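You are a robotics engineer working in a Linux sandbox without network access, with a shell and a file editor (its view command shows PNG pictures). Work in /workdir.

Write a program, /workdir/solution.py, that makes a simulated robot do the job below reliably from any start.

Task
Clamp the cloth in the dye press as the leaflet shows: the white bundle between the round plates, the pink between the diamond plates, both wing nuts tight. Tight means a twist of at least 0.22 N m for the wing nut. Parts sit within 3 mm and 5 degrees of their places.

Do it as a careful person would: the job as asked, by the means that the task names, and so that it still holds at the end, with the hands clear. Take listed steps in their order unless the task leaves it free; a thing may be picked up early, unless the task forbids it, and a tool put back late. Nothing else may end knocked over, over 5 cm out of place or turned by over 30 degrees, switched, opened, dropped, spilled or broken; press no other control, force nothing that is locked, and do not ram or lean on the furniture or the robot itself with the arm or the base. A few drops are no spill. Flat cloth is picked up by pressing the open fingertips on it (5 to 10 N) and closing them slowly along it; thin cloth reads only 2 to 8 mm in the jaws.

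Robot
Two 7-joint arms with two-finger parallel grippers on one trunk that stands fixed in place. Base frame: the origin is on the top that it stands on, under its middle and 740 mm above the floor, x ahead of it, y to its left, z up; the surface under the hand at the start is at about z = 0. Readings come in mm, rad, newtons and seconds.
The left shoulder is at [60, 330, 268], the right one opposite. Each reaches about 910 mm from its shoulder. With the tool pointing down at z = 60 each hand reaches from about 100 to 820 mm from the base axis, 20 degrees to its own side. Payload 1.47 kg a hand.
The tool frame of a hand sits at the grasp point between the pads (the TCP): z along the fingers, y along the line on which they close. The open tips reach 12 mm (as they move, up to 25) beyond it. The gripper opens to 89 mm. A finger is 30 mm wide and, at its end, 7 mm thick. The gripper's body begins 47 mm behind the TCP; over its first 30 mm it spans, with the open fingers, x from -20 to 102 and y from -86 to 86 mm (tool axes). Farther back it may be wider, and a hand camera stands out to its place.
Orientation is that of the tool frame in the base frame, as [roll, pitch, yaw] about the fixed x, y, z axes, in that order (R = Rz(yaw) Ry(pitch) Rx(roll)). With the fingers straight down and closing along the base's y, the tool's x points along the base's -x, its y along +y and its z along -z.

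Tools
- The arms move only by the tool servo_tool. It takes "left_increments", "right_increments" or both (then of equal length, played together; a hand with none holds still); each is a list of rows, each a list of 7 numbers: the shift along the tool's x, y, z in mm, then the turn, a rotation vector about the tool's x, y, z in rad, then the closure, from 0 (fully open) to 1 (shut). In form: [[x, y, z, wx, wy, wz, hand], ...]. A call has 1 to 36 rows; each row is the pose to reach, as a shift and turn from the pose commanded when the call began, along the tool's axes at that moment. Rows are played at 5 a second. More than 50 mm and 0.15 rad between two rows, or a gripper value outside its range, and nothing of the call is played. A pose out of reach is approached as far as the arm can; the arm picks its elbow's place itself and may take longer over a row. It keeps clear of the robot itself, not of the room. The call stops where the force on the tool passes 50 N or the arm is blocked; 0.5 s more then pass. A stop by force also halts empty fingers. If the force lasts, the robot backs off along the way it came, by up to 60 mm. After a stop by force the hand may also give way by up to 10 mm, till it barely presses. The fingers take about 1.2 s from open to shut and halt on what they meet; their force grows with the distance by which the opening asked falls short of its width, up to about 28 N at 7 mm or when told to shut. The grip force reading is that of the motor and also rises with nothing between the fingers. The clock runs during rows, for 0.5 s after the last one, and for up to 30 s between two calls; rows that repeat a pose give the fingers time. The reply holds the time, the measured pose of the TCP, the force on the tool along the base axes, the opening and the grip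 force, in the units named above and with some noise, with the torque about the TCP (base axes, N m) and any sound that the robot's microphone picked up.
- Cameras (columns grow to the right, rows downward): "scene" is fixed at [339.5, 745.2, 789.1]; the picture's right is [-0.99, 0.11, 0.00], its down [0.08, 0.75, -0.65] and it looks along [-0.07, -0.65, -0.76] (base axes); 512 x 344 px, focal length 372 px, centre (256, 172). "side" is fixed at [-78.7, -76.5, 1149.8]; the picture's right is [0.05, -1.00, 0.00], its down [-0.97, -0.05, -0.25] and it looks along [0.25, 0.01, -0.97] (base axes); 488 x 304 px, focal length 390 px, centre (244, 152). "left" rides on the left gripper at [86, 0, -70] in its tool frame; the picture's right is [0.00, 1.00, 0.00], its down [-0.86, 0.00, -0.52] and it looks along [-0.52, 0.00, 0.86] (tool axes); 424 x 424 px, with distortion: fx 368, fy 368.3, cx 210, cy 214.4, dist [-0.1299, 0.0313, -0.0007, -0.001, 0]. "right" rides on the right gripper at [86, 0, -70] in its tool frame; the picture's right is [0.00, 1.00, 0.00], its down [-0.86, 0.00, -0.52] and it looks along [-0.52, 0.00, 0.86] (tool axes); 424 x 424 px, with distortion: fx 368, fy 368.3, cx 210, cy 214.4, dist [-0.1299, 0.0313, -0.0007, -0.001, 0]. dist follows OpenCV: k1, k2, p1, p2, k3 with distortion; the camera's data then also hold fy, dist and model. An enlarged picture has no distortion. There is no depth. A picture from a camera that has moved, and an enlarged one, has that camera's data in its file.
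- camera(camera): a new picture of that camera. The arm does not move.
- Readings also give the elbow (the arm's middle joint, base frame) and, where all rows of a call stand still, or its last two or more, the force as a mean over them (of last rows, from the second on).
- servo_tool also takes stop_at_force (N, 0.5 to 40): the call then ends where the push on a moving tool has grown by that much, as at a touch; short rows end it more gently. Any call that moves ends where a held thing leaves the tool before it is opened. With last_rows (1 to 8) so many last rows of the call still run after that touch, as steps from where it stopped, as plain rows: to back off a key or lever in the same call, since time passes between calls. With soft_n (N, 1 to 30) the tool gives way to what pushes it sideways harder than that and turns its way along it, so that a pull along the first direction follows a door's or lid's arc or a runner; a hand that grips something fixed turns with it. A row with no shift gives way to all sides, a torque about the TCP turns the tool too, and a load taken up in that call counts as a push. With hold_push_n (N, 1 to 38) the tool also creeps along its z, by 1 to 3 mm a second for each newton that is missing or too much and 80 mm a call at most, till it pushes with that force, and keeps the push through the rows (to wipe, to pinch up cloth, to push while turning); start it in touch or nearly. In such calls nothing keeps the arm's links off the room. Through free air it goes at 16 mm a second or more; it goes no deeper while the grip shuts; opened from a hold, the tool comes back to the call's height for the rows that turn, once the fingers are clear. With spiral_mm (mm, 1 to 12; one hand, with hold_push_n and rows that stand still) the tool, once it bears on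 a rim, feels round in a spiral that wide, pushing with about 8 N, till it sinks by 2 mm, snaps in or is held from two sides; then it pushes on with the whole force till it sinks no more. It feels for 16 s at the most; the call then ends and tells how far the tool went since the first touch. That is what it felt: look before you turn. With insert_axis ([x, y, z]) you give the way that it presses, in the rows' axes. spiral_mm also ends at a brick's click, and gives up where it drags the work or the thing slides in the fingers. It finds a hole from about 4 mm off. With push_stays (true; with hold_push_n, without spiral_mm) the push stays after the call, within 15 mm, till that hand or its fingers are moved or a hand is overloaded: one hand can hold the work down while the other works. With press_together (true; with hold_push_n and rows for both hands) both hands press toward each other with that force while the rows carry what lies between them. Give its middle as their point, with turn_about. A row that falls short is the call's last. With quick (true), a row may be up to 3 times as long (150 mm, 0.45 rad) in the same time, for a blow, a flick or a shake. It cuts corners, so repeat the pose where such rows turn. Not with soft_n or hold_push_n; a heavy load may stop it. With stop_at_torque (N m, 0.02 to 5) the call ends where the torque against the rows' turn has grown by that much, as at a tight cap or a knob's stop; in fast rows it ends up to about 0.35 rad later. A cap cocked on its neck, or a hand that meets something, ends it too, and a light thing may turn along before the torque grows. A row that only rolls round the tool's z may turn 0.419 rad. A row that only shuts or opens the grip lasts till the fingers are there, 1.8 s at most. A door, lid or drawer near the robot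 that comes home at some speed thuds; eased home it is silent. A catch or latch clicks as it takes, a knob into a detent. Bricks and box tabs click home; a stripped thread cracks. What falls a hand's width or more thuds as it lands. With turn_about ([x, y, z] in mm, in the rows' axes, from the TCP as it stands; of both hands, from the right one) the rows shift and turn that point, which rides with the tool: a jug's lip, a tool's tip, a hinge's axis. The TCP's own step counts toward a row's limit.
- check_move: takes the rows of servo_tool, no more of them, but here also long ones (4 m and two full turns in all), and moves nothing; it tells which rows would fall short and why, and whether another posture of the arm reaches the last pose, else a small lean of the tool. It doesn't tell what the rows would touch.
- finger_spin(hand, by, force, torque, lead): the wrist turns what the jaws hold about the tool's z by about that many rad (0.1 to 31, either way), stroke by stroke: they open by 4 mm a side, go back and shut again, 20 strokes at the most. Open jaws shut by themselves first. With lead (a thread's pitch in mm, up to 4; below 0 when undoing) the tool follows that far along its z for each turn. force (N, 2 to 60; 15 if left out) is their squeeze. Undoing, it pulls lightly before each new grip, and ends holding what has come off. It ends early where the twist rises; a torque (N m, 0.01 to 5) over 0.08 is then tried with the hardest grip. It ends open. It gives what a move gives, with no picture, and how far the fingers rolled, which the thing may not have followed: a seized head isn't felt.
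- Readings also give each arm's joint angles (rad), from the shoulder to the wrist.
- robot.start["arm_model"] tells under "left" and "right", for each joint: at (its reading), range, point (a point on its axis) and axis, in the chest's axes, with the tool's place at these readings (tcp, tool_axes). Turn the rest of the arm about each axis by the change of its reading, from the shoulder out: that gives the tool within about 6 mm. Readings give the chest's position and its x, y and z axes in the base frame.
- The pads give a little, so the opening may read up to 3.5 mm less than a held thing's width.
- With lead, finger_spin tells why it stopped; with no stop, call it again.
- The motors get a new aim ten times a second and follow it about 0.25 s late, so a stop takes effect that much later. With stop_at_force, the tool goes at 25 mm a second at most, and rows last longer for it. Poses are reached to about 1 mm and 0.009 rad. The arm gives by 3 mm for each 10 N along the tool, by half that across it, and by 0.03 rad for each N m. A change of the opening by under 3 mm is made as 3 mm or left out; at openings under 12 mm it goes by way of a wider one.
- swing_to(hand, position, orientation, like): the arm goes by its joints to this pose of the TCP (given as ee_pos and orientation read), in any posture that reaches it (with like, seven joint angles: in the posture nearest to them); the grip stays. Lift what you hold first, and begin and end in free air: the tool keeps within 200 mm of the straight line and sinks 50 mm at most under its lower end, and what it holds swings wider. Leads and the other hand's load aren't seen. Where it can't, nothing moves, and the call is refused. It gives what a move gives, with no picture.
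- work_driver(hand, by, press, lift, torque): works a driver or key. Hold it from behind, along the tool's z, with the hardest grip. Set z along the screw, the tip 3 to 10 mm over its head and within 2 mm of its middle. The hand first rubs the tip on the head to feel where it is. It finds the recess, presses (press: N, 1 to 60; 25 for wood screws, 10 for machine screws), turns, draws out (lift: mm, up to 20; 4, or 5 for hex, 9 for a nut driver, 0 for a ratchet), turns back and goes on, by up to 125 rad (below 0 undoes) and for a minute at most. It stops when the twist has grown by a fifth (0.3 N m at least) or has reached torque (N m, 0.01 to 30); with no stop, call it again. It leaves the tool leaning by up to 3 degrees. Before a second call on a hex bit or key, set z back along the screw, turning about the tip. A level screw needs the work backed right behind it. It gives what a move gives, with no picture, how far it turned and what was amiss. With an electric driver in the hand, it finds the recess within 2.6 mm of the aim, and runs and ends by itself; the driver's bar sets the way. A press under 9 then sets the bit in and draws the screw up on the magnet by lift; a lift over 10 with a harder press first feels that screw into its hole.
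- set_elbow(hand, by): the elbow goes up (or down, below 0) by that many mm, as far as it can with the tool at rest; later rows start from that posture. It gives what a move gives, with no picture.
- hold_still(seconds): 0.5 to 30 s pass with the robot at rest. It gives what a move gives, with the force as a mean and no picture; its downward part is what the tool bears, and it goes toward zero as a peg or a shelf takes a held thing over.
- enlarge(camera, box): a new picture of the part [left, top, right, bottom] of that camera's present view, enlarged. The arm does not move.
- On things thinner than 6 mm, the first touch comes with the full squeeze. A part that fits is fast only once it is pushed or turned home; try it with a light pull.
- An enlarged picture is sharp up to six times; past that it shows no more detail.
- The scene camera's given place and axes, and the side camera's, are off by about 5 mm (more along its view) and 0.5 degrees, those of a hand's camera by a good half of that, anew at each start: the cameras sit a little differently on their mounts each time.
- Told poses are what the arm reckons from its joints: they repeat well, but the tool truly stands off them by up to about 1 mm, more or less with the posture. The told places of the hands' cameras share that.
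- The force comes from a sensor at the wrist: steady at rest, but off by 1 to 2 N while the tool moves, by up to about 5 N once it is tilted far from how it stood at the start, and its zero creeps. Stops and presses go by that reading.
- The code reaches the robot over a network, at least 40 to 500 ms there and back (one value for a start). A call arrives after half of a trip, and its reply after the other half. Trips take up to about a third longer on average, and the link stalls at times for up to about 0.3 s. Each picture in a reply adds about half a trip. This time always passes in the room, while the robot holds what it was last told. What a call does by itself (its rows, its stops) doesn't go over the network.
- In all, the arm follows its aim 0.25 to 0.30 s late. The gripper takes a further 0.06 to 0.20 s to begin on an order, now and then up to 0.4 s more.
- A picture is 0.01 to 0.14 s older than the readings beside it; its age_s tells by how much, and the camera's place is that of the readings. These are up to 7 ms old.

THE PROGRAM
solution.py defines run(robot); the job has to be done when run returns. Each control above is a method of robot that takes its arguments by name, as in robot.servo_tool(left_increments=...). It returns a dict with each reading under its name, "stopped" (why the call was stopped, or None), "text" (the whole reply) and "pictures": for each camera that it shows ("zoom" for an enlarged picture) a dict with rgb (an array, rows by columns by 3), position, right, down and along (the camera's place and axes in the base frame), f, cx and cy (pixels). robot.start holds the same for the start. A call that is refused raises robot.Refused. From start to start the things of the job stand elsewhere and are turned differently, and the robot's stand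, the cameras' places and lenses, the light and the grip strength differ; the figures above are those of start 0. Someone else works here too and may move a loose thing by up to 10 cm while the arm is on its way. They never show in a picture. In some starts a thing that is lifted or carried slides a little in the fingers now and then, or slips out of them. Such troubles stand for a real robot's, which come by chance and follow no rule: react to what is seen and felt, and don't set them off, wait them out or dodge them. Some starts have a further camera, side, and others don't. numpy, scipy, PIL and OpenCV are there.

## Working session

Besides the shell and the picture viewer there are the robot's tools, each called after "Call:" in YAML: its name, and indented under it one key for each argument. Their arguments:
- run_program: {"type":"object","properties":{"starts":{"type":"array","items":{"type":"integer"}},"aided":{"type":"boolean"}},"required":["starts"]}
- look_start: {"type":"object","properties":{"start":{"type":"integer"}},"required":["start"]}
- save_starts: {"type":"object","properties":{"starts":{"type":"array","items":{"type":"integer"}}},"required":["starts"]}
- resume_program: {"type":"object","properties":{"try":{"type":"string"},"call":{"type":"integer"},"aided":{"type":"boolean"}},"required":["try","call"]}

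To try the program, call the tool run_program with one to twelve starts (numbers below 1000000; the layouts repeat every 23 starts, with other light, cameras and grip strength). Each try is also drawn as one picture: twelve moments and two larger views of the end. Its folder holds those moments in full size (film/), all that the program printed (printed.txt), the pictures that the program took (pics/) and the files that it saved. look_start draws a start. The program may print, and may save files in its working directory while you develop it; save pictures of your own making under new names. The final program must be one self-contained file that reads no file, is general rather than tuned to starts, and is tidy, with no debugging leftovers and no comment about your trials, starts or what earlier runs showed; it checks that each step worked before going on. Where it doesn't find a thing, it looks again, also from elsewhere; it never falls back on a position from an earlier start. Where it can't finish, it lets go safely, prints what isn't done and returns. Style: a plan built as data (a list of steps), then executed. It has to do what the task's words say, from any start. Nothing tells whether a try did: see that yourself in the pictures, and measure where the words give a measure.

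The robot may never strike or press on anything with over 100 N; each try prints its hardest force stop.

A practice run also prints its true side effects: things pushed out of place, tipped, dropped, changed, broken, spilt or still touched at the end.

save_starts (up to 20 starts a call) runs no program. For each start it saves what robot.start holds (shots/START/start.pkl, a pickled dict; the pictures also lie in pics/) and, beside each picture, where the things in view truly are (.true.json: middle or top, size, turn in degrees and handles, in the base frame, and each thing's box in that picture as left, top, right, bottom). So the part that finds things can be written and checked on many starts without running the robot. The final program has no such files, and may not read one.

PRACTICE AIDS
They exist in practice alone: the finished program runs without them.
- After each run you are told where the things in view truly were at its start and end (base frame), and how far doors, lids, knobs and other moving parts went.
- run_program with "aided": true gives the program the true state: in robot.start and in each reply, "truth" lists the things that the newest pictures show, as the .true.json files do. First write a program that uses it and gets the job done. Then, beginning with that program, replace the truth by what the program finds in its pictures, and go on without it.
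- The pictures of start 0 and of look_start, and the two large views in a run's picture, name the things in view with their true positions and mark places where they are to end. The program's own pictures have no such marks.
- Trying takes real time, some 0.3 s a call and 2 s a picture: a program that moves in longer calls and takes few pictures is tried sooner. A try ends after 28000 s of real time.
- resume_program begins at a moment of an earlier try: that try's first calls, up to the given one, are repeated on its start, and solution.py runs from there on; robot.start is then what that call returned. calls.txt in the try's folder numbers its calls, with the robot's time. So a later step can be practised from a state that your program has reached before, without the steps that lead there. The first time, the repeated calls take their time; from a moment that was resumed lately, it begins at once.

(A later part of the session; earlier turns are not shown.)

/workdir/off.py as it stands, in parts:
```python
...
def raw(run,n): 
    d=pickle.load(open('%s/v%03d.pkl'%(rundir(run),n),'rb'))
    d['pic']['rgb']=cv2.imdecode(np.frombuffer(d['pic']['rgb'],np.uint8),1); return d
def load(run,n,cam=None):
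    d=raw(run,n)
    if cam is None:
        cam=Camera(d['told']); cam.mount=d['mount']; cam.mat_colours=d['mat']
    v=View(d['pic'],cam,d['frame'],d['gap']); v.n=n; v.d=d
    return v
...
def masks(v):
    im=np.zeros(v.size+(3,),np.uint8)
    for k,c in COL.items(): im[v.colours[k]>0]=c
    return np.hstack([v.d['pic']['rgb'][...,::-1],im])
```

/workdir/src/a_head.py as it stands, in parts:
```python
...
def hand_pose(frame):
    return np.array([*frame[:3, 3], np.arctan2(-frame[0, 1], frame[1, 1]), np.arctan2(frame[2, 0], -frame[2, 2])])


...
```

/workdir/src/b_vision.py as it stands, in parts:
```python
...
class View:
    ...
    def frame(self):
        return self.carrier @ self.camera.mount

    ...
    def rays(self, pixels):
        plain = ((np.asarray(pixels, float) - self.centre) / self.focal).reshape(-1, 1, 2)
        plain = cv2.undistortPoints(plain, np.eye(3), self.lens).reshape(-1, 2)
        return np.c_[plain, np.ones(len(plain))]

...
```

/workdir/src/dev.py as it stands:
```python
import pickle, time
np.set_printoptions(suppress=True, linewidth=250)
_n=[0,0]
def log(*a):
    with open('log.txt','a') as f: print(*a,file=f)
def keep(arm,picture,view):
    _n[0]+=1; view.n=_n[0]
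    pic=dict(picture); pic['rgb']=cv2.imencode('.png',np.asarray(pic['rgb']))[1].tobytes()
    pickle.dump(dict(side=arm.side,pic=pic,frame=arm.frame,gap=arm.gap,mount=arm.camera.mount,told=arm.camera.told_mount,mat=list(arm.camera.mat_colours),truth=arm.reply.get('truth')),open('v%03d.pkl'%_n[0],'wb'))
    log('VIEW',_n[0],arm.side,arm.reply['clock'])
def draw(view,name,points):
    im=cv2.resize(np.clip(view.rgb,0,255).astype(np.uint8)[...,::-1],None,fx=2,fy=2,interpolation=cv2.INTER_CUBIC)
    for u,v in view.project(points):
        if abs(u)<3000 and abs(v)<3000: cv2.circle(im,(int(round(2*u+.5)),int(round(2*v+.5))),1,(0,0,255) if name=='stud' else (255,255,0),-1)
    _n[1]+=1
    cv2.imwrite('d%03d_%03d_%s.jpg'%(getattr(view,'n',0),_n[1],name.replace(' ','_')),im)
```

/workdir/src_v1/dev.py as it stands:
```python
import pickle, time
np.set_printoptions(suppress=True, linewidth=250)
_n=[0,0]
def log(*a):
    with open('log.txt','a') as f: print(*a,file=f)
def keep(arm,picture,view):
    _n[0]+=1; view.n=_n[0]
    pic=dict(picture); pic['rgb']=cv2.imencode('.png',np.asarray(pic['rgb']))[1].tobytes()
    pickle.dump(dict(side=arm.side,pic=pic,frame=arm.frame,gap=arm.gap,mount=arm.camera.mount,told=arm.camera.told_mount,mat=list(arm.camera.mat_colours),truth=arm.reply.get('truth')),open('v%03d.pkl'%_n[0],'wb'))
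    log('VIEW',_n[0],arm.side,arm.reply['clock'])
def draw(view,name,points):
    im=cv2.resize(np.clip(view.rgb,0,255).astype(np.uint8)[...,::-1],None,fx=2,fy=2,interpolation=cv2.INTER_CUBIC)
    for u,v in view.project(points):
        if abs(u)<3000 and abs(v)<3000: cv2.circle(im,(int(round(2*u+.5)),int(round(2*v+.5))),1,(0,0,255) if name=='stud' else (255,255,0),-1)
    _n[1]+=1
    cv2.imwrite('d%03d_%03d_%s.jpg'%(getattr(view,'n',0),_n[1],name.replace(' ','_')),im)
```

```bash
cd /workdir; sed -n 380,700p src/e_job.py; cat build.py off.py lg.sh ed.py
```

```text
        for thing in things:
            self.table.forget(thing)
        raise Trouble(f"the {things[0].kind.name} is out of reach")

    def recognise(self, view, thing):
        """Bring a part's pose up to date from a view; False if it is no longer there."""
        pose, support = fit([view], thing.kind, thing.pose, search=4.0)
        filled, _ = likeness(view, thing.kind, pose)
        log('recognise', thing.kind.name, np.round(pose[:3, 3], 2), np.round(pose[:3, 3] - thing.pose[:3, 3], 2), round(np.degrees(heading(pose)), 1), round(support, 2), round(filled, 2)); draw(view, thing.kind.name, apply(pose, thing.kind.shape.points))  #D
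        if support + filled < 1.25:
            return False
        thing.pose = pose
        return True

    def close_in(self, arm, thing, grip):
        """Look at a part from afar and from near. Gives it as it is seen, or None if a new choice is needed."""
        table, kind = self.table, thing.kind
        view = arm.look()
        seen = table.note_parts(view, self.wanted())
        same = [other for other in seen if other.kind is kind and distance(other.middle, thing.middle) < 12]
        if same:
            if same[0].pose[:3, 2] @ thing.pose[:3, 2] < 0.95:
                return None
            if abs(wrap(grip.pose(same[0])[3] - grip.pose(thing)[3])) > 0.3:
                return None
            thing = same[0]
            table.forget(thing)
        if same or self.recognise(view, thing):
            arm.move(approach_to(grip.pose(thing))[1], 35.0)
            if self.recognise(arm.look(around(thing.middle, 22) if kind.pivot else None), thing):
                return thing
        if kind in self.missing():
            self.look_round(thing.middle)
        return None

    def pick(self, arm, thing, grip):
        """Take a part. False if it turns out to lie elsewhere or otherwise."""
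        kind = thing.kind
        log('PICK', arm.side, kind.name, np.round(thing.middle), grip)  #D
        arm.opening = grip.opening(thing)
        self.travel(arm, approach_to(grip.pose(thing))[0])
        self.table.forget(thing)
        if thing.on_mat:
            thing = self.close_in(arm, thing, grip)
            if thing is None:
                return False
            arm.move(backed_off(grip.pose(thing), 26))
        far, near, pose = approach_to(grip.pose(thing))
        if arm.feel(pose, 5.0, 5.0) and arm.frame[2, 3] > pose[2] + 3:
            raise Trouble(f"the fingers met something above the {kind.name}")
        arm.set_jaws(0.0 if kind.holes or not thing.upright else kind.width - 9)
        arm.rest()
        log('gripped', arm.gap, round(grip.width(thing), 1), arm.reading('finger_force'), arm.reading('ft_force'))  #D
        if not arm.opening + 2 < arm.gap < grip.width(thing) + 8:
            raise Trouble(f"the fingers missed the {kind.name}")
        arm.held = Thing(kind, np.linalg.inv(arm.frame) @ thing.pose)
        arm.held.pose[1, 3] -= arm.held.middle[1]
        if thing.on_mat:
            arm.move(near, 13.0)
            arm.move(far, 30.0)
        elif arm.feel(moved(far, up=max(pose[2] - 90, 0) + 20), 8.0, 5.0):
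            arm.held = None
            raise Trouble(f"the {kind.name} is caught")
        return True

    def withdraw(self, arm):
        """Draw the hand straight back to where it can travel."""
        far, near, here = approach_to(arm.pose)
        if here[2] < TRAVEL_HEIGHT - 1:
            arm.follow(between(here, near, 13.0) + between(near, far, 35.0))

    def let_go(self, arm):
        arm.held = None
        arm.set_jaws(max(arm.gap + 12, arm.opening) if arm.gap > arm.opening + 2 else arm.opening)

    def set_down(self, arm, place):
        log('SETDOWN', np.round(place, 2))  #D
        far, near, _ = approach_to(place)
        self.travel(arm, far)
        arm.move(moved(place, up=near[2] - place[2]), 30.0)
        if not (arm.feel(moved(place, up=4), 3.0, 5.0) or arm.feel(moved(place, up=-6), 2.5, 1.2)):
            arm.feel(moved(place, up=-60), 2.5, 2.0)
        thing = Thing(arm.held.kind, arm.frame @ arm.held.pose)
        self.table.loose.append(thing.settled())
        self.let_go(arm)
        if not thing.kind.pivot and abs(thing.pose[2, 1]) > 0.8:
            self.tip_over(arm, thing)
        self.withdraw(arm)

    def tip_over(self, arm, thing):
        """Nudge a part that stands on its edge between the open fingers, so that it lies down."""
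        arm.move(at_height(arm.pose, max(arm.pose[2], 0.75 * thing.kind.width + tip_reach(arm.gap))))
        arm.feel(moved(arm.pose, left=arm.gap / 2 + thing.kind.height + 4), 6.0)

    def fetch(self, step):
        """Get this step's part into a hand that can put it in its place. Gives the arm."""
        for _ in range(12):
            self.keep_likeliest()
            if not self.table.of_kind(step.kind):
                self.search(step.kind)
            things, fitters = self.table.of_kind(step.kind), self.seating_costs(step)
            if not things:
                raise Trouble(f"no {step.kind.name} is to be seen")
            if not fitters:
                raise Trouble("neither arm gets to the press")
            choice = self.direct_grip(things, fitters)
            if choice is None:
                self.relay(things, fitters)
            elif self.pick(*choice):
                return choice[0]
        raise Trouble(f"the {step.kind.name} could not be taken")

    # Putting a part on the press

    def sight(self, arm, step):
        """From just beside the part's place, see how it sits in the fingers and where the nearest stud is."""
        table, kind = self.table, step.kind
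        relief = table.relief(press=False)
        seatings = self.seatings(arm, step, arm.held.pose, relief)
        asides = [(36, 0), (30, -25), (30, 25)] if kind.pivot else [(0, -36), (0, 36)]
        options = cheapest((3 * cost + self.cost(arm, [pose], arm.gap, relief) + distance(pose, arm.pose) / 500, pose)
                           for cost, seat in seatings
                           for pose in (moved(at_height(seat, TRAVEL_HEIGHT), *aside) for aside in asides))
        if not options:
            raise Trouble(f"the {kind.name} can't be brought to the press like this")
        self.travel(arm, options[0][0])
        camera = apply(arm.frame, CAMERA_PLACE)
        stud = table.studs()[(step.stud + 1) // 2] if step.stud else min(table.studs(), key=lambda s: distance(s, camera))
        close_up = np.vstack([around(stud, 14), around(apply(arm.frame, arm.held.middle), 20)])
        view = arm.look(close_up if kind.pivot else None)
        frame = view.carrier
        along = 0.01 if kind.pivot else 5.0
        pose, _ = fit([view], kind, frame @ arm.held.pose, (along, 2, 5, 0, 0.01, 0.1), 8.0, frame[:3, :3])
        pose, support = fit([view], kind, pose, (along, 2, 5, 0, 0.05 * (kind is not WASHER), 0.1), 3.0, frame[:3, :3])
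        _h = np.linalg.inv(frame) @ pose; log('INHAND', kind.name, np.round(_h[:3, 3], 2), 'change', np.round(_h[:3, 3] - arm.held.pose[:3, 3], 2), np.round(Rotation.from_matrix(_h[:3, :3] @ arm.held.pose[:3, :3].T).as_rotvec(), 3), round(support, 2), np.round(likeness(view, kind, pose), 2)); draw(view, 'held', apply(pose, kind.shape.points))  #D
        if support < 0.4:
            raise Trouble(f"the {kind.name} does not sit in the fingers as it should")
        arm.held.pose = np.linalg.inv(frame) @ pose
        tip = find_stud(view, stud, 4.0)
        if tip is None or distance(tip, stud) > 2.5:
            return None
        table.press = shift(*(tip - stud)) @ table.press
        yaws = np.arange(0, 2 * PI, PI / 8 if kind.pivot else PI)
        poses = [hand_pose(table.press @ step.seat @ turn("z", yaw) @ np.linalg.inv(arm.held.pose)) for yaw in yaws]
        return min(poses, key=lambda pose: abs(wrap(pose[3] - arm.pose[3])))

    def lower(self, arm, step, seat):
        """Lower the held part to its place; False if it doesn't get there."""
        kind = step.kind
        entry = seat[2] + (STUD_TOP - step.level if kind.holes else 8)
        arm.move(at_height(seat, arm.pose[2]), 15.0)
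        arm.move(at_height(seat, entry + 4), 10.0 if kind.holes else 25.0)
        arm.trim(at_height(seat, entry + 4))
        seat = at_height(arm.pose, seat[2])
        if kind.holes and arm.feel(at_height(seat, entry - 6), 4.0, 1.2) and kind.pivot and arm.frame[2, 3] > entry - 3:
            log('BLOCKED', round(arm.frame[2, 3] - entry, 2))  #D
            arm.feel_round()
            seat = at_height(arm.pose, seat[2])
        for _ in range(2):
            if kind.holes and arm.frame[2, 3] > entry - 3:
                break
            any(arm.feel(moved(seat, up=z), 4.0, pace) for z, pace in ((4, 5.0), (-5, 1.2)) if seat[2] + z < arm.pose[2] - 1)
            log('LOWER', step.title, 'left', round(arm.frame[2, 3] - seat[2], 2), 'entry', round(arm.frame[2, 3] - entry, 2))  #D
            if kind.pivot or arm.frame[2, 3] < seat[2] + 3:
                return True
        log('NOT IN', round(arm.frame[2, 3] - entry, 2))  #D
        arm.move(at_height(arm.pose, TRAVEL_HEIGHT), 8.0)
        return False

    def place(self, arm, step):
        for ahead, yaw in SEATING_TRIES:
            seat = self.sight(arm, step)
            if seat is not None and self.lower(arm, step, moved(seat, ahead=ahead, yaw=yaw)):
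                self.let_go(arm)
                return self.withdraw(arm)
            self.measure_press(arm)
        raise Trouble(f"the {step.kind.name} does not go onto the press")

    def seen_on_press(self, view, step):
        """The step's part as it is seen at its level on the press, with a pose relative to the press, or None."""
        kind, press, best = step.kind, self.table.press, None
        for yaw in np.arange(0, PI, PI / 12 if kind is NUT else PI):
            pose, support = fit([view], kind, press @ step.seat @ turn("z", yaw), search=2 if kind.holes else 6)
            core = (view.silhouette(kind.shape, pose) > 0) & (view.hidden == 0)
            score = support + view.colours[kind.colour][core].sum() / max(core.sum(), 1)
            if best is None or score > best.score:
                best = Thing(kind, np.linalg.inv(press) @ pose, score)
        _o = np.linalg.inv(step.seat) @ best.pose; log('INPLACE', step.title, np.round(_o[:3, 3], 2), round(np.degrees(wrap(heading(_o), PI)), 1), round(best.score, 2)); draw(view, 'placed', apply(press, best.points))  #D
        return best if best.score > 1.2 else None

    def sits_well(self, part, step):
        near = distance(part.middle, step.seat[:3, 3]) < (3.0 if step.kind.holes else 1.8)
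        return near and (step.kind.holes == 1 or abs(wrap(heading(part.pose), PI)) < 0.045)

    def inspect(self, step):
        """Look whether the step's part sits in its place, and bring the stack up to date."""
        table = self.table
        table.stacked.pop(step, None)
        self.done.discard(step)
        part = self.seen_on_press(self.measure_press(self.working), step)
        if part and self.sits_well(part, step):
            table.stacked[step] = part
            self.done.add(step)
        elif part and not step.kind.holes:
            table.loose.append(Thing(step.kind, table.press @ part.pose))
        return step in self.done

    def fit_part(self, step):
        for thing in [thing for thing in self.table.loose if not thing.on_mat and not fitting_grips(thing)]:
            self.relay([thing])
        if step in self.table.stacked and self.inspect(step):
            return
        self.place(self.fetch(step), step)
        if not self.inspect(step):
            raise Trouble(f"the {step.kind.name} does not sit in its place")

    # Tightening

    def screw(self, step):
        table = self.table
        nut = next(part for fitted, part in table.stacked.items() if fitted.kind is NUT and fitted.stud == step.stud)
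        stud = apply(table.press @ step.seat, [0, 0, 0])
        arm, yaw, stroke = self.sweeps(stud, table.relief(press=False))[0]
        self.use(arm)
        arm.opening = SPIN_OPENING
        self.measure_press(arm)
        stud = apply(table.press @ step.seat, [0, 0, 0])
        start = arm.unwound(np.array([*stud[:2], nut.pose[2, 3] + tip_reach(16) + 2, yaw, 0.0]))
        behind = (start[3] - heading(table.press @ nut.pose)) % stroke
        self.travel(arm, at_height(moved(start, yaw=-behind), TRAVEL_HEIGHT))
        arm.feel(moved(start, yaw=-behind), 4.0, 5.0)
        arm.trim(moved(start, yaw=-behind))
        start[:2] = arm.pose[:2]
        for count in range(30):
            arm.set_jaws(0.0)
            arm.move(moved(arm.pose, up=-0.9))
            before = arm.pose[3]
            stop = arm.play(between(arm.pose, moved(start, up=-0.9, yaw=-stroke), 1.0, 0.27), stop_at_torque=0.1)
            if stop and step.torque:
                for _ in range(40):
                    arm.rest()
                    log('TORQUE', count, round(hand_pose(arm.frame)[3], 3), arm.reading('moment'), arm.reading('ft_force'), arm.gap, [(k, v) for k, v in arm.reply.items() if 'sound' in k or 'mean' in k])  #D
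                    if abs(arm.reading("moment")[2]) > 0.36:
                        break
                    arm.play([moved(arm.pose, yaw=-0.04)])
            turned = arm.pose[3] - before
            nut.pose = nut.pose @ flat_pose(0, 0, turned, THREAD_PITCH * turned / (2 * PI))
            log('STROKE', count, round(nut.pose[2, 3], 2), arm.reading('moment'), arm.reading('ft_force'), arm.gap, stop)  #D
            arm.set_jaws(SPIN_OPENING)
            if stop or (not step.torque and nut.pose[2, 3] < step.level + 0.6):
                break
            arm.follow(between(arm.pose, moved(start, up=-0.9), 1.0, 0.4))
            start[2] = max(nut.pose[2, 3], step.level) + tip_reach(16) + 2
            arm.move(start)
        self.withdraw(arm)

    # Running the plan

    def free_the_hand(self):
        """Put down what the working hand holds, and draw it back."""
        arm = self.working
        if not arm.held:
            self.let_go(arm)
        self.withdraw(arm)
        if arm.held:
            for place in islice(self.handy_places(arm, arm.held, arm.pose[4], self.table.relief()), 0, 30, 3):
                if self.can_visit(arm, approach_to(place)):
                    return self.set_down(arm, place)
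            raise Trouble(f"there is no place to put the {arm.held.kind.name} down")

    def take_stock(self, step):
        """After a mishap, find what is missing. A bundle on top of the stack has to be checked again."""
        self.free_the_hand()
        if step.action == "fit_part" and (step in self.table.stacked or not self.inspect(step)):
            self.done -= {top for top in list(self.table.stacked)[-1:] if not top.kind.holes}
            visited = []
            for place in self.mishaps[::-1] + [self.table.press[:3, 3]]:
                if self.missing() and all(distance(place, other) > 90 for other in visited):
                    self.look_round(place)
                    visited.append(place)
        self.mishaps = []

    def carry_out(self, plan):
        """Do the steps in their order, trying each several times. Gives the steps that are left undone."""
        failures = dict.fromkeys(plan, 0)
        while (left := [step for step in plan if step not in self.done]) and failures[left[0]] < ATTEMPTS:
            step = left[0]
            try:
                log('STEP', step.title, len(self.mishaps), max(a.reply['clock'] for a in self.arms), round(time.process_time()), time.strftime('%X'))  #D
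                if self.mishaps:
                    self.take_stock(step)
                else:
                    getattr(self, step.action)(step)
                    self.done.add(step)
            except (Trouble, self.robot.Refused) as trouble:
                log('TROUBLE', trouble)  #D
                print(f"{step.title}: {trouble}")
                failures[step] += 1
                if self.working:
                    self.mishaps.append(self.working.frame[:3, 3])
        return left

    def give_up(self):
        for action in (self.free_the_hand, self.park) if self.working else ():
            try:
                action()
            except (Trouble, self.robot.Refused) as trouble:
                print(f"giving up: {trouble}")


def run(robot):
    job = Job(robot)
    left = job.carry_out(PLAN)
    if left:
        job.give_up()
        print("Not done: " + "; ".join(step.title for step in left))
import sys,re,glob
mode=sys.argv[1]
parts=sys.argv[2:] or sorted(glob.glob('src/[a-z]_*.py'))
s=''.join(open(p).read() for p in parts)
if mode=='final':
    s=''.join(l for l in s.splitlines(True) if not l.rstrip().endswith('#D'))
    s=s.replace('except self.robot.Refused as refusal:\n            return False','except self.robot.Refused:\n            return False')
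else: s+='\n\n'+open('src/dev.py').read()
open('solution.py','w').write(s); compile(s,'solution.py','exec'); print(len(s.splitlines()),'lines')
import sys,os,pickle,cv2,numpy as np,glob
os.makedirs('/workdir/tmp',exist_ok=True); os.chdir('/workdir/tmp'); sys.path.insert(0,'/workdir')
import solution as S
from solution import *
S.log=lambda *a:print(*a)
def rundir(run): return glob.glob('/workdir/runs/%03d_start%s'%(run if isinstance(run,tuple) else (run,'*')))[0]
def raw(run,n): 
    d=pickle.load(open('%s/v%03d.pkl'%(rundir(run),n),'rb'))
    d['pic']['rgb']=cv2.imdecode(np.frombuffer(d['pic']['rgb'],np.uint8),1); return d
def load(run,n,cam=None):
    d=raw(run,n)
    if cam is None:
        cam=Camera(d['told']); cam.mount=d['mount']; cam.mat_colours=d['mat']
    v=View(d['pic'],cam,d['frame'],d['gap']); v.n=n; v.d=d
    return v
COL=dict(mat=(120,60,0),pale=(255,255,255),orange=(0,140,255),brown=(20,50,110),green=(0,200,0),pink=(200,100,255),brass=(0,230,230),black=(90,90,90))
def masks(v):
    im=np.zeros(v.size+(3,),np.uint8)
    for k,c in COL.items(): im[v.colours[k]>0]=c
    return np.hstack([v.d['pic']['rgb'][...,::-1],im])
#!/bin/bash
# lg.sh rundir [from-pattern] : condensed log
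sed -n "/${2:-STEP find}/,\$p" /workdir/runs/$1/log.txt | grep -v '^  play\|^check\|^seen\|^VIEW\|^calib\|^stud' | sed 's/np.float64//g' | cut -c1-${3:-170}
def sub(f,old,new,n=1):
    p='/workdir/src/'+f; s=open(p).read()
    assert s.count(old)>=1,('missing',old[:60]); assert n==0 or s.count(old)==n,('count',s.count(old),old[:60])
    open(p,'w').write(s.replace(old,new))
def block(f,start,end,new):
    p='/workdir/src/'+f; s=open(p).read()
    assert s.count(start)==1,('start',s.count(start),start); i=s.index(start); j=s.index(end,i+len(start)) if end else len(s)
    open(p,'w').write(s[:i]+new+s[j:])
```

```bash
cd /workdir; ls runs | tail -8; ls runs/013_start4 | head -20; head -5 runs/013_start4/calls.txt | cut -c1-200; wc -l runs/013_start*/calls.txt; ./lg.sh 013_start4 'STEP first washer' | head -70; nproc
```

```text
011_start20
012_start14
012_start20
012_start4
012_start9
013_start12
013_start20
013_start4
calls.txt
d011_001_stud.jpg
d011_002_stud.jpg
d013_003_round_plate.jpg
d014_004_held.jpg
d014_005_stud.jpg
d015_006_stud.jpg
d015_007_stud.jpg
d015_008_placed.jpg
d017_009_white_bundle.jpg
d018_010_held.jpg
d018_011_stud.jpg
d019_012_stud.jpg
d019_013_stud.jpg
d019_014_placed.jpg
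d021_015_round_plate.jpg
d022_016_held.jpg
d022_017_stud.jpg
d023_018_stud.jpg
d023_019_stud.jpg
1 3.0 s servo_tool
2 6.0 s servo_tool
3 6.2 s check_move
4 7.2 s servo_tool
5 8.4 s hold_still
 1225 runs/013_start12/calls.txt
  577 runs/013_start20/calls.txt
 1157 runs/013_start4/calls.txt
 2959 total
STEP first washer 0 446.8 34 12:23:51
PICK right washer [ 84. 129.   4.] Grip(yaw=(4.319689898685965), tilt=0.0, ahead=0.0, by=1, rise=0.0)
recognise washer [ 84.68 129.87   0.  ] [0.39 0.08 0.  ] -7.0 0.73 0.79
gripped 24.1 23.7 27.8 [-0.2  0.   0.2]
INHAND washer [ 1.07 -0.27 26.85] change [-0.   -0.27 -0.35] [ 0.    -0.004  0.623] 0.84 [0.92 0.74]
LOWER first washer left -0.14 entry -23.14
PRESS right 172.8 -22.51 33.82 136.04
INPLACE first washer [-0.05 -0.19  0.  ] 0.6 1.29
STEP second washer 0 499.7 35 12:24:36
PICK right washer [ 347. -114.   12.] Grip(yaw=(-2.399124376981735), tilt=0.0, ahead=(0.0), by=2, rise=0.0)
PICK right washer [ 349. -118.    4.] Grip(yaw=(3.9269908169872414), tilt=0.0, ahead=0.0, by=1, rise=0.0)
recognise washer [ 349.37 -118.54    0.  ] [-0.12 -0.01  0.  ] -16.4 0.76 0.91
gripped 22.9 23.7 27.8 [-0.2  0.1  0. ]
INHAND washer [ 0.21 -0.24 26.28] change [-0.   -0.24  0.18] [ 0.    -0.004  0.285] 1.0 [0.94 1.  ]
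BLOCKED -1.18
SPIRAL clock: 540.4
left_ee_pos: [200.5, 680.0, 328.9]
left_orientation: [-3.142, 0.007, -0.003]
left_ft_force: [-0.2, -0.1, -0.8]
left_mean force: [-0.34, -0.17, -0.85]
left_moment: [0.03, -0.04, 0.0]
left_finger_gap: 44.1
left_finger_force: 0.0
left_joint angles: [0.129, -0.731, -0.922, 2.058, -0.564, 1.
LOWER second washer left -1.78 entry -24.78
PRESS right 172.91 -22.39 33.84 136.17
INPLACE second washer [ 0.09 -0.22  0.  ] -0.7 1.36
STEP put on the first wing nut 0 548.2 38 12:25:25
PICK right wing nut [309. -72.  10.] Grip(yaw=(3.217912194919572), tilt=0.0, ahead=0.0, by=1, rise=0.0)
recognise wing nut [312.66 -71.84   0.  ] [3.2  0.32 0.  ] 3.3 0.53 0.35
  hunt wing nut [309.9 -71.7   9.7] [-1. -2.  4.] 0.74 True
  hunt wing nut [309.6 -72.1  10. ] [0. 0. 3.] 0.74 True
  hunt wing nut [309.9 -71.7   9.7] [   1.    2. -176.] 0.73 True
  hunt wing nut [309.9 -71.7   9.7] [-1. -2.  4.] 0.74 True
PICK right wing nut [310. -72.  10.] Grip(yaw=(3.2130994981733627), tilt=0.0, ahead=0.0, by=1, rise=0.0)
recognise wing nut [312.99 -71.77  -0.3 ] [2.68 0.02 0.  ] 3.5 0.41 0.24
  hunt wing nut [310.  -72.1  10. ] [0. 0. 3.] 0.74 True
  hunt wing nut [309.8 -72.4  10. ] [0. 0. 4.] 0.74 True
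  hunt wing nut [309.8 -72.    9.9] [-0. -1.  4.] 0.74 True
  hunt wing nut [310.  -72.1  10. ] [0. 0. 3.] 0.74 True
PICK right wing nut [310. -72.  10.] Grip(yaw=(3.198984458166376), tilt=0.0, ahead=0.0, by=1, rise=0.0)
recognise wing nut [312.45 -71.83   0.  ] [2.44 0.25 0.  ] 3.5 0.51 0.31
  hunt wing nut [309.8 -71.8  10.1] [   1.    2. -176.] 0.74 True
  hunt wing nut [309.7 -71.8  10. ] [0. 0. 3.] 0.74 True
  hunt wing nut [309.8 -71.8  10.1] [   1.    2. -176.] 0.74 True
  hunt wing nut [309.8 -71.8  10.1] [   1.    2. -176.] 0.74 True
PICK right wing nut [310. -72.  10.] Grip(yaw=(-3.076851709093875), tilt=0.0, ahead=0.0, by=1, rise=0.0)
recognise wing nut [313.33 -71.47   0.14] [3.21 0.38 0.  ] -176.2 0.43 0.29
  hunt wing nut [309.8 -71.7  10. ] [0. 0. 2.] 0.75 True
  hunt wing nut [310.  -71.9  10. ] [   1.    2. -176.] 0.75 True
  hunt wing nut [309.8 -72.   10. ] [0. 0. 3.] 0.75 True
  hunt wing nut [309.8 -71.7  10. ] [0. 0. 2.] 0.75 True
PICK right wing nut [310. -72.  10.] Grip(yaw=(3.184712626279226), tilt=0.0, ahead=0.0, by=1, rise=0.0)
recognise wing nut [312.93 -71.65   0.  ] [3.13 0.07 0.  ] 3.4 0.41 0.3
  hunt wing nut [309.6 -71.9  10. ] [0. 0. 4.] 0.75 True
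  hunt wing nut [309.9 -71.9   9.6] [   1.    2. -176.] 0.74 True
  hunt wing nut [309.5 -72.   11.4] [-1.  2.  6.] 0.74 True
  hunt wing nut [309.6 -71.9  10. ] [0. 0. 4.] 0.75 True
PICK right wing nut [310. -72.  10.] Grip(yaw=(3.2128413649715064), tilt=0.0, ahead=0.0, by=1, rise=0.0)
recognise wing nut [313.16 -71.7    0.  ] [3.56 0.18 0.  ] 3.4 0.4 0.33
  hunt wing nut [309.9 -72.    9.7] [   1.    1. -176.] 0.74 True
  hunt wing nut [309.9 -72.    9.7] [   1.    1. -176.] 0.74 True
  hunt wing nut [309.9 -72.    9.7] [-1. -1.  4.] 0.74 True
  hunt wing nut [309.9 -72.    9.7] [   1.    1. -176.] 0.74 True
PICK right wing nut [310. -72.  10.] Grip(yaw=(-3.0758570191261683), tilt=0.0, ahead=0.0, by=1, rise=0.0)
recognise wing nut [312.6  -71.85  -0.28] [2.43 0.27 0.  ] -176.5 0.43 0.31
  hunt wing nut [310.  -71.9  10.1] [   1.    1. -176.] 0.74 True
  hunt wing nut [309.6 -72.1  11.6] [-3.  1.  6.] 0.74 True
  hunt wing nut [309.6 -72.   10. ] [0. 0. 3.] 0.74 True
  hunt wing nut [310.  -71.9  10.1] [   1.    1. -176.] 0.74 True
2
```

```bash
cd /workdir; grep -n -A12 'STEP put on the first wing nut' runs/013_start4/log.txt | grep VIEW | head -2; grep -B3 'INPLACE.*washer' runs/013_start*/log.txt | grep -v stud | head -0; for s in 4 12 20; do awk '/^VIEW/{v=$2} /INPLACE.*washer|recognise washer/{print "'$s'",v,$0}' runs/013_start$s/log.txt | head -8; done
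cat > tmp/m1.py <<'E'
from off import *
import sys
ims=[]
for a in sys.argv[2:]:
    r,s,n=map(int,a.split(','))
    ims.append(cv2.resize(masks(load((r,s),n)),(848,424)))
while len(ims)%2: ims.append(0*ims[0])
cv2.imwrite('/workdir/my/'+sys.argv[1],np.vstack([np.hstack(ims[i:i+2]) for i in range(0,len(ims),2)]))
E
```

```text
509-VIEW 51 right 553.7
514-VIEW 52 right 558.6
4 43 recognise washer [ 84.68 129.87   0.  ] [0.39 0.08 0.  ] -7.0 0.73 0.79
4 45 INPLACE first washer [-0.05 -0.19  0.  ] 0.6 1.29
4 48 recognise washer [ 349.37 -118.54    0.  ] [-0.12 -0.01  0.  ] -16.4 0.76 0.91
4 50 INPLACE second washer [ 0.09 -0.22  0.  ] -0.7 1.36
12 54 recognise washer [ 51.39 136.35   0.  ] [-0.37  0.06  0.  ] -4.8 0.68 0.85
12 56 INPLACE first washer [-0.3   0.12  0.  ] 18.4 1.49
12 57 recognise washer [ 81.76 -34.8   -0.  ] [-0.1   0.74  0.  ] 3.0 0.51 0.42
12 62 recognise washer [ 82.35 -34.49   0.  ] [0.48 0.27 0.  ] -7.4 0.41 0.36
12 67 recognise washer [ 82.42 -35.01   0.  ] [ 0.85 -0.46  0.  ] -10.5 0.38 0.41
12 72 recognise washer [ 81.87 -34.85   0.  ] [ 0.15 -0.16  0.  ] -3.5 0.39 0.42
12 77 recognise washer [ 82.02 -35.03   0.  ] [ 0.16 -0.33  0.  ] -14.7 0.47 0.42
12 82 recognise washer [ 81.65 -34.73   0.92] [-0.16 -0.19  0.  ] -50.4 0.43 0.41
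20 64 recognise washer [387.91 -51.25   0.  ] [ 0.89 -0.83  0.  ] -87.1 0.74 0.88
20 66 INPLACE first washer [0.17 0.59 0.  ] -42.6 1.04
20 67 INPLACE first washer [0.25 0.59 0.  ] -67.8 1.03
20 73 recognise washer [446.02 152.61   0.  ] [ 0.   -0.14  0.  ] -21.2 0.7 0.87
20 75 INPLACE first washer [ 0.04 -0.24  0.  ] 8.6 1.04
20 76 INPLACE first washer [-2.51  2.63  0.  ] 16.0 1.3
```

```bash
cd /workdir; python3 build.py dev; PYTHONPATH=/workdir python3 tmp/m1.py m1.png 13,4,51 13,4,45 13,20,66 13,12,57 13,12,56 13,4,50
```

```text
1828 linesTraceback (most recent call last):
  File "/workdir/tmp/m1.py", line 1, in <module>
    from off import *
  File "/workdir/off.py", line 1, in <module>
    import sys,os,pickle,cv2,numpy as np,glob
ModuleNotFoundError: No module named 'cv2'
```

View /workdir/my/m1.png

```text
The path /workdir/my/m1.png does not exist. Please provide a valid path.
```

```bash
cd /workdir; echo $PYTHONPATH; cat > o.sh <<'E'
#!/bin/bash
# o.sh script args : run an offline script from tmp/
s=$1; shift; PYTHONPATH=$PYTHONPATH:/workdir python3 /workdir/tmp/$s.py "$@"
E
chmod +x o.sh; ./o.sh m1 m1.png 13,4,51 13,4,45 13,20,66 13,12,57 13,12,56 13,4,50
```

```text
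(no output)
```

View /workdir/my/m1.png

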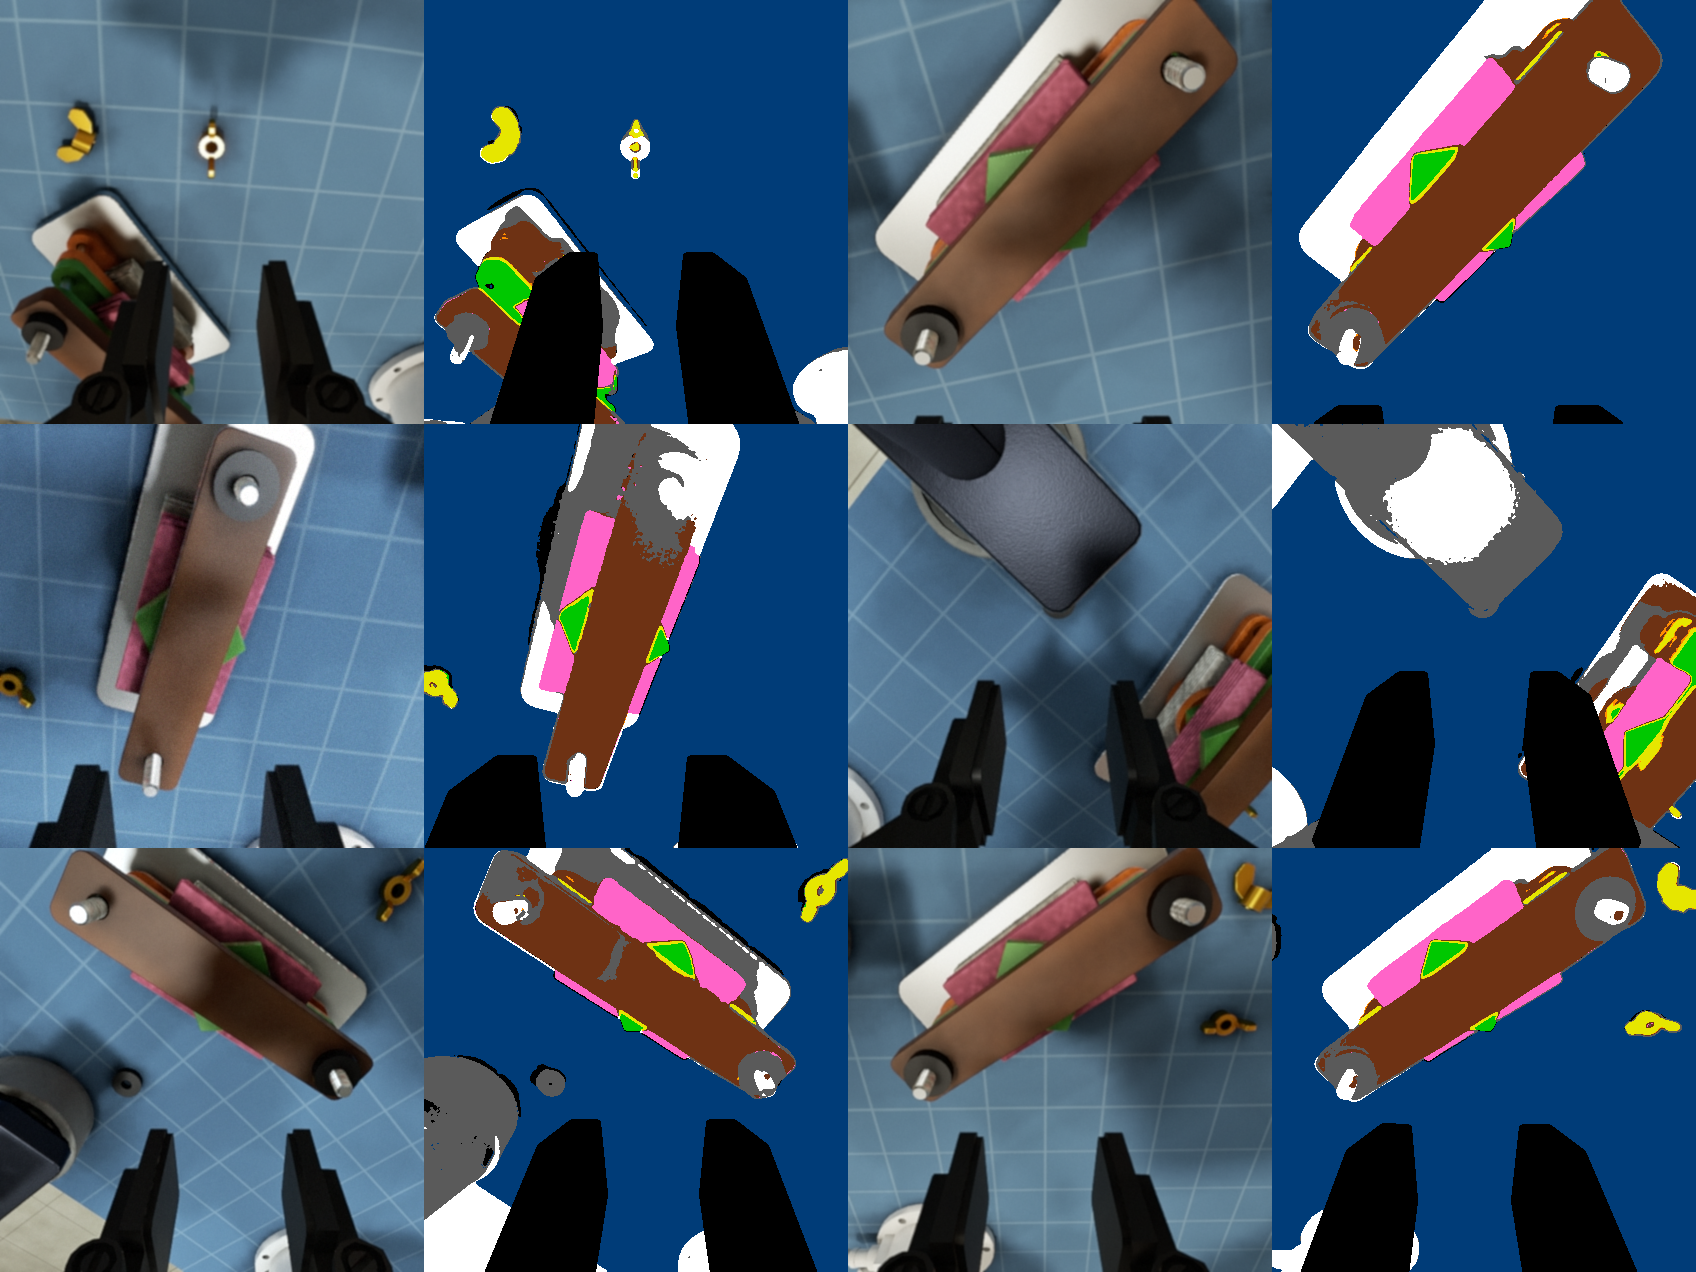

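```bash
cd /workdir; cat > tmp/m2.py <<'E'
from off import *
import sys
ims=[]
for a in sys.argv[3:]:
    r,s,n=map(int,a.split(','))
    im=cv2.resize(raw((r,s),n)['pic']['rgb'][...,::-1],(424,424)); cv2.putText(im,a,(5,15),0,0.5,(0,255,255)); ims.append(im)
c=int(sys.argv[2])
while len(ims)%c: ims.append(0*ims[0])
cv2.imwrite('/workdir/my/'+sys.argv[1],np.vstack([np.hstack(ims[i:i+c]) for i in range(0,len(ims),c)]))
E
./o.sh m2 m1.png 4 13,12,4 13,12,9 13,12,5 13,12,57 13,12,58 13,12,59 13,12,60 13,12,61
```

```text
(no output)
```

View /workdir/my/m1.png

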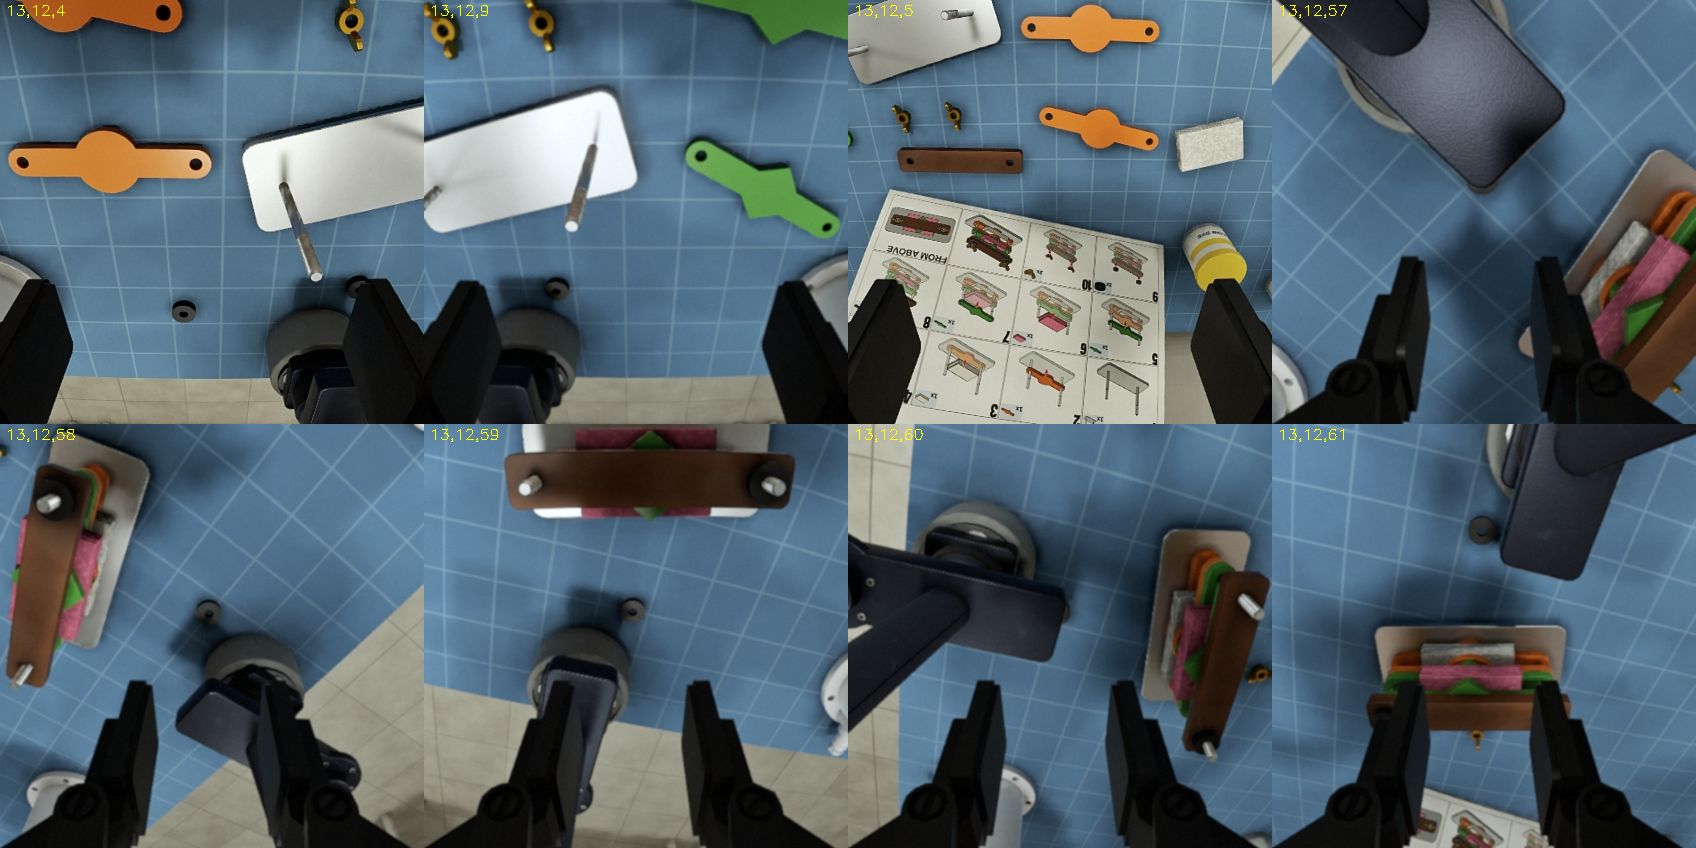

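```bash
cd /workdir; cat > tmp/tri.py <<'E'
from off import *
def tri(obs):
    A=np.zeros((3,3));b=np.zeros(3);L=[]
    for n,p in obs:
        v=load((13,12),n); d=v.frame[:3,:3]@v.rays(p)[0]; d/=np.linalg.norm(d); o=v.frame[:3,3]
        M=np.eye(3)-np.outer(d,d);A+=M;b+=M@o;L.append((M,o))
    x=np.linalg.solve(A,b); print(np.round(x,1),[round(np.linalg.norm(M@(x-o)),1) for M,o in L])
tri([(57,(295,103)),(60,(220,171)),(61,(226,140))])
tri([(57,(210,192)),(60,(207,240)),(61,(311,159))])
tri([(57,(210,192)),(60,(220,171)),(61,(226,140))])
tri([(57,(295,103)),(60,(207,240)),(61,(311,159))])
tri([(57,(295,103)),(60,(220,171))])
tri([(57,(210,192)),(60,(207,240))])
tri([(57,(143,45)),(60,(120,183))])
for n in (57,58,60,61): print(np.round(load((13,12),n).frame[:3,3]), np.round(hand_pose(load((13,12),n).carrier),2))
E
./o.sh tri
```

```text
[80.9  7.3 66.4] [np.float64(24.6), np.float64(4.8), np.float64(28.4)]
[ 62.8   0.5 158.5] [np.float64(16.3), np.float64(10.5), np.float64(11.7)]
[ 89.6 -20.7  27.1] [np.float64(18.2), np.float64(15.0), np.float64(11.5)]
[ 62.8  13.3 157.8] [np.float64(4.0), np.float64(6.4), np.float64(7.1)]
[ 72.5  26.4 100.5] [np.float64(0.6), np.float64(0.6)]
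[ 75.  -25.  106.4] [np.float64(2.3), np.float64(2.3)]
[ 9.7 -1.6 95.1] [np.float64(0.2), np.float64(0.2)]
[ 48.   1. 259.] [ 93.8  -47.5  168.1   -0.79   0.25]
[ 177. -165.  322.] [125.6  -94.5  250.3    2.21   0.  ]
[ 42. 122. 321.] [ 62.5   37.   250.1   -1.32   0.  ]
[  2. -54. 322.] [ 87.   -33.7  250.4    0.25   0.  ]
```

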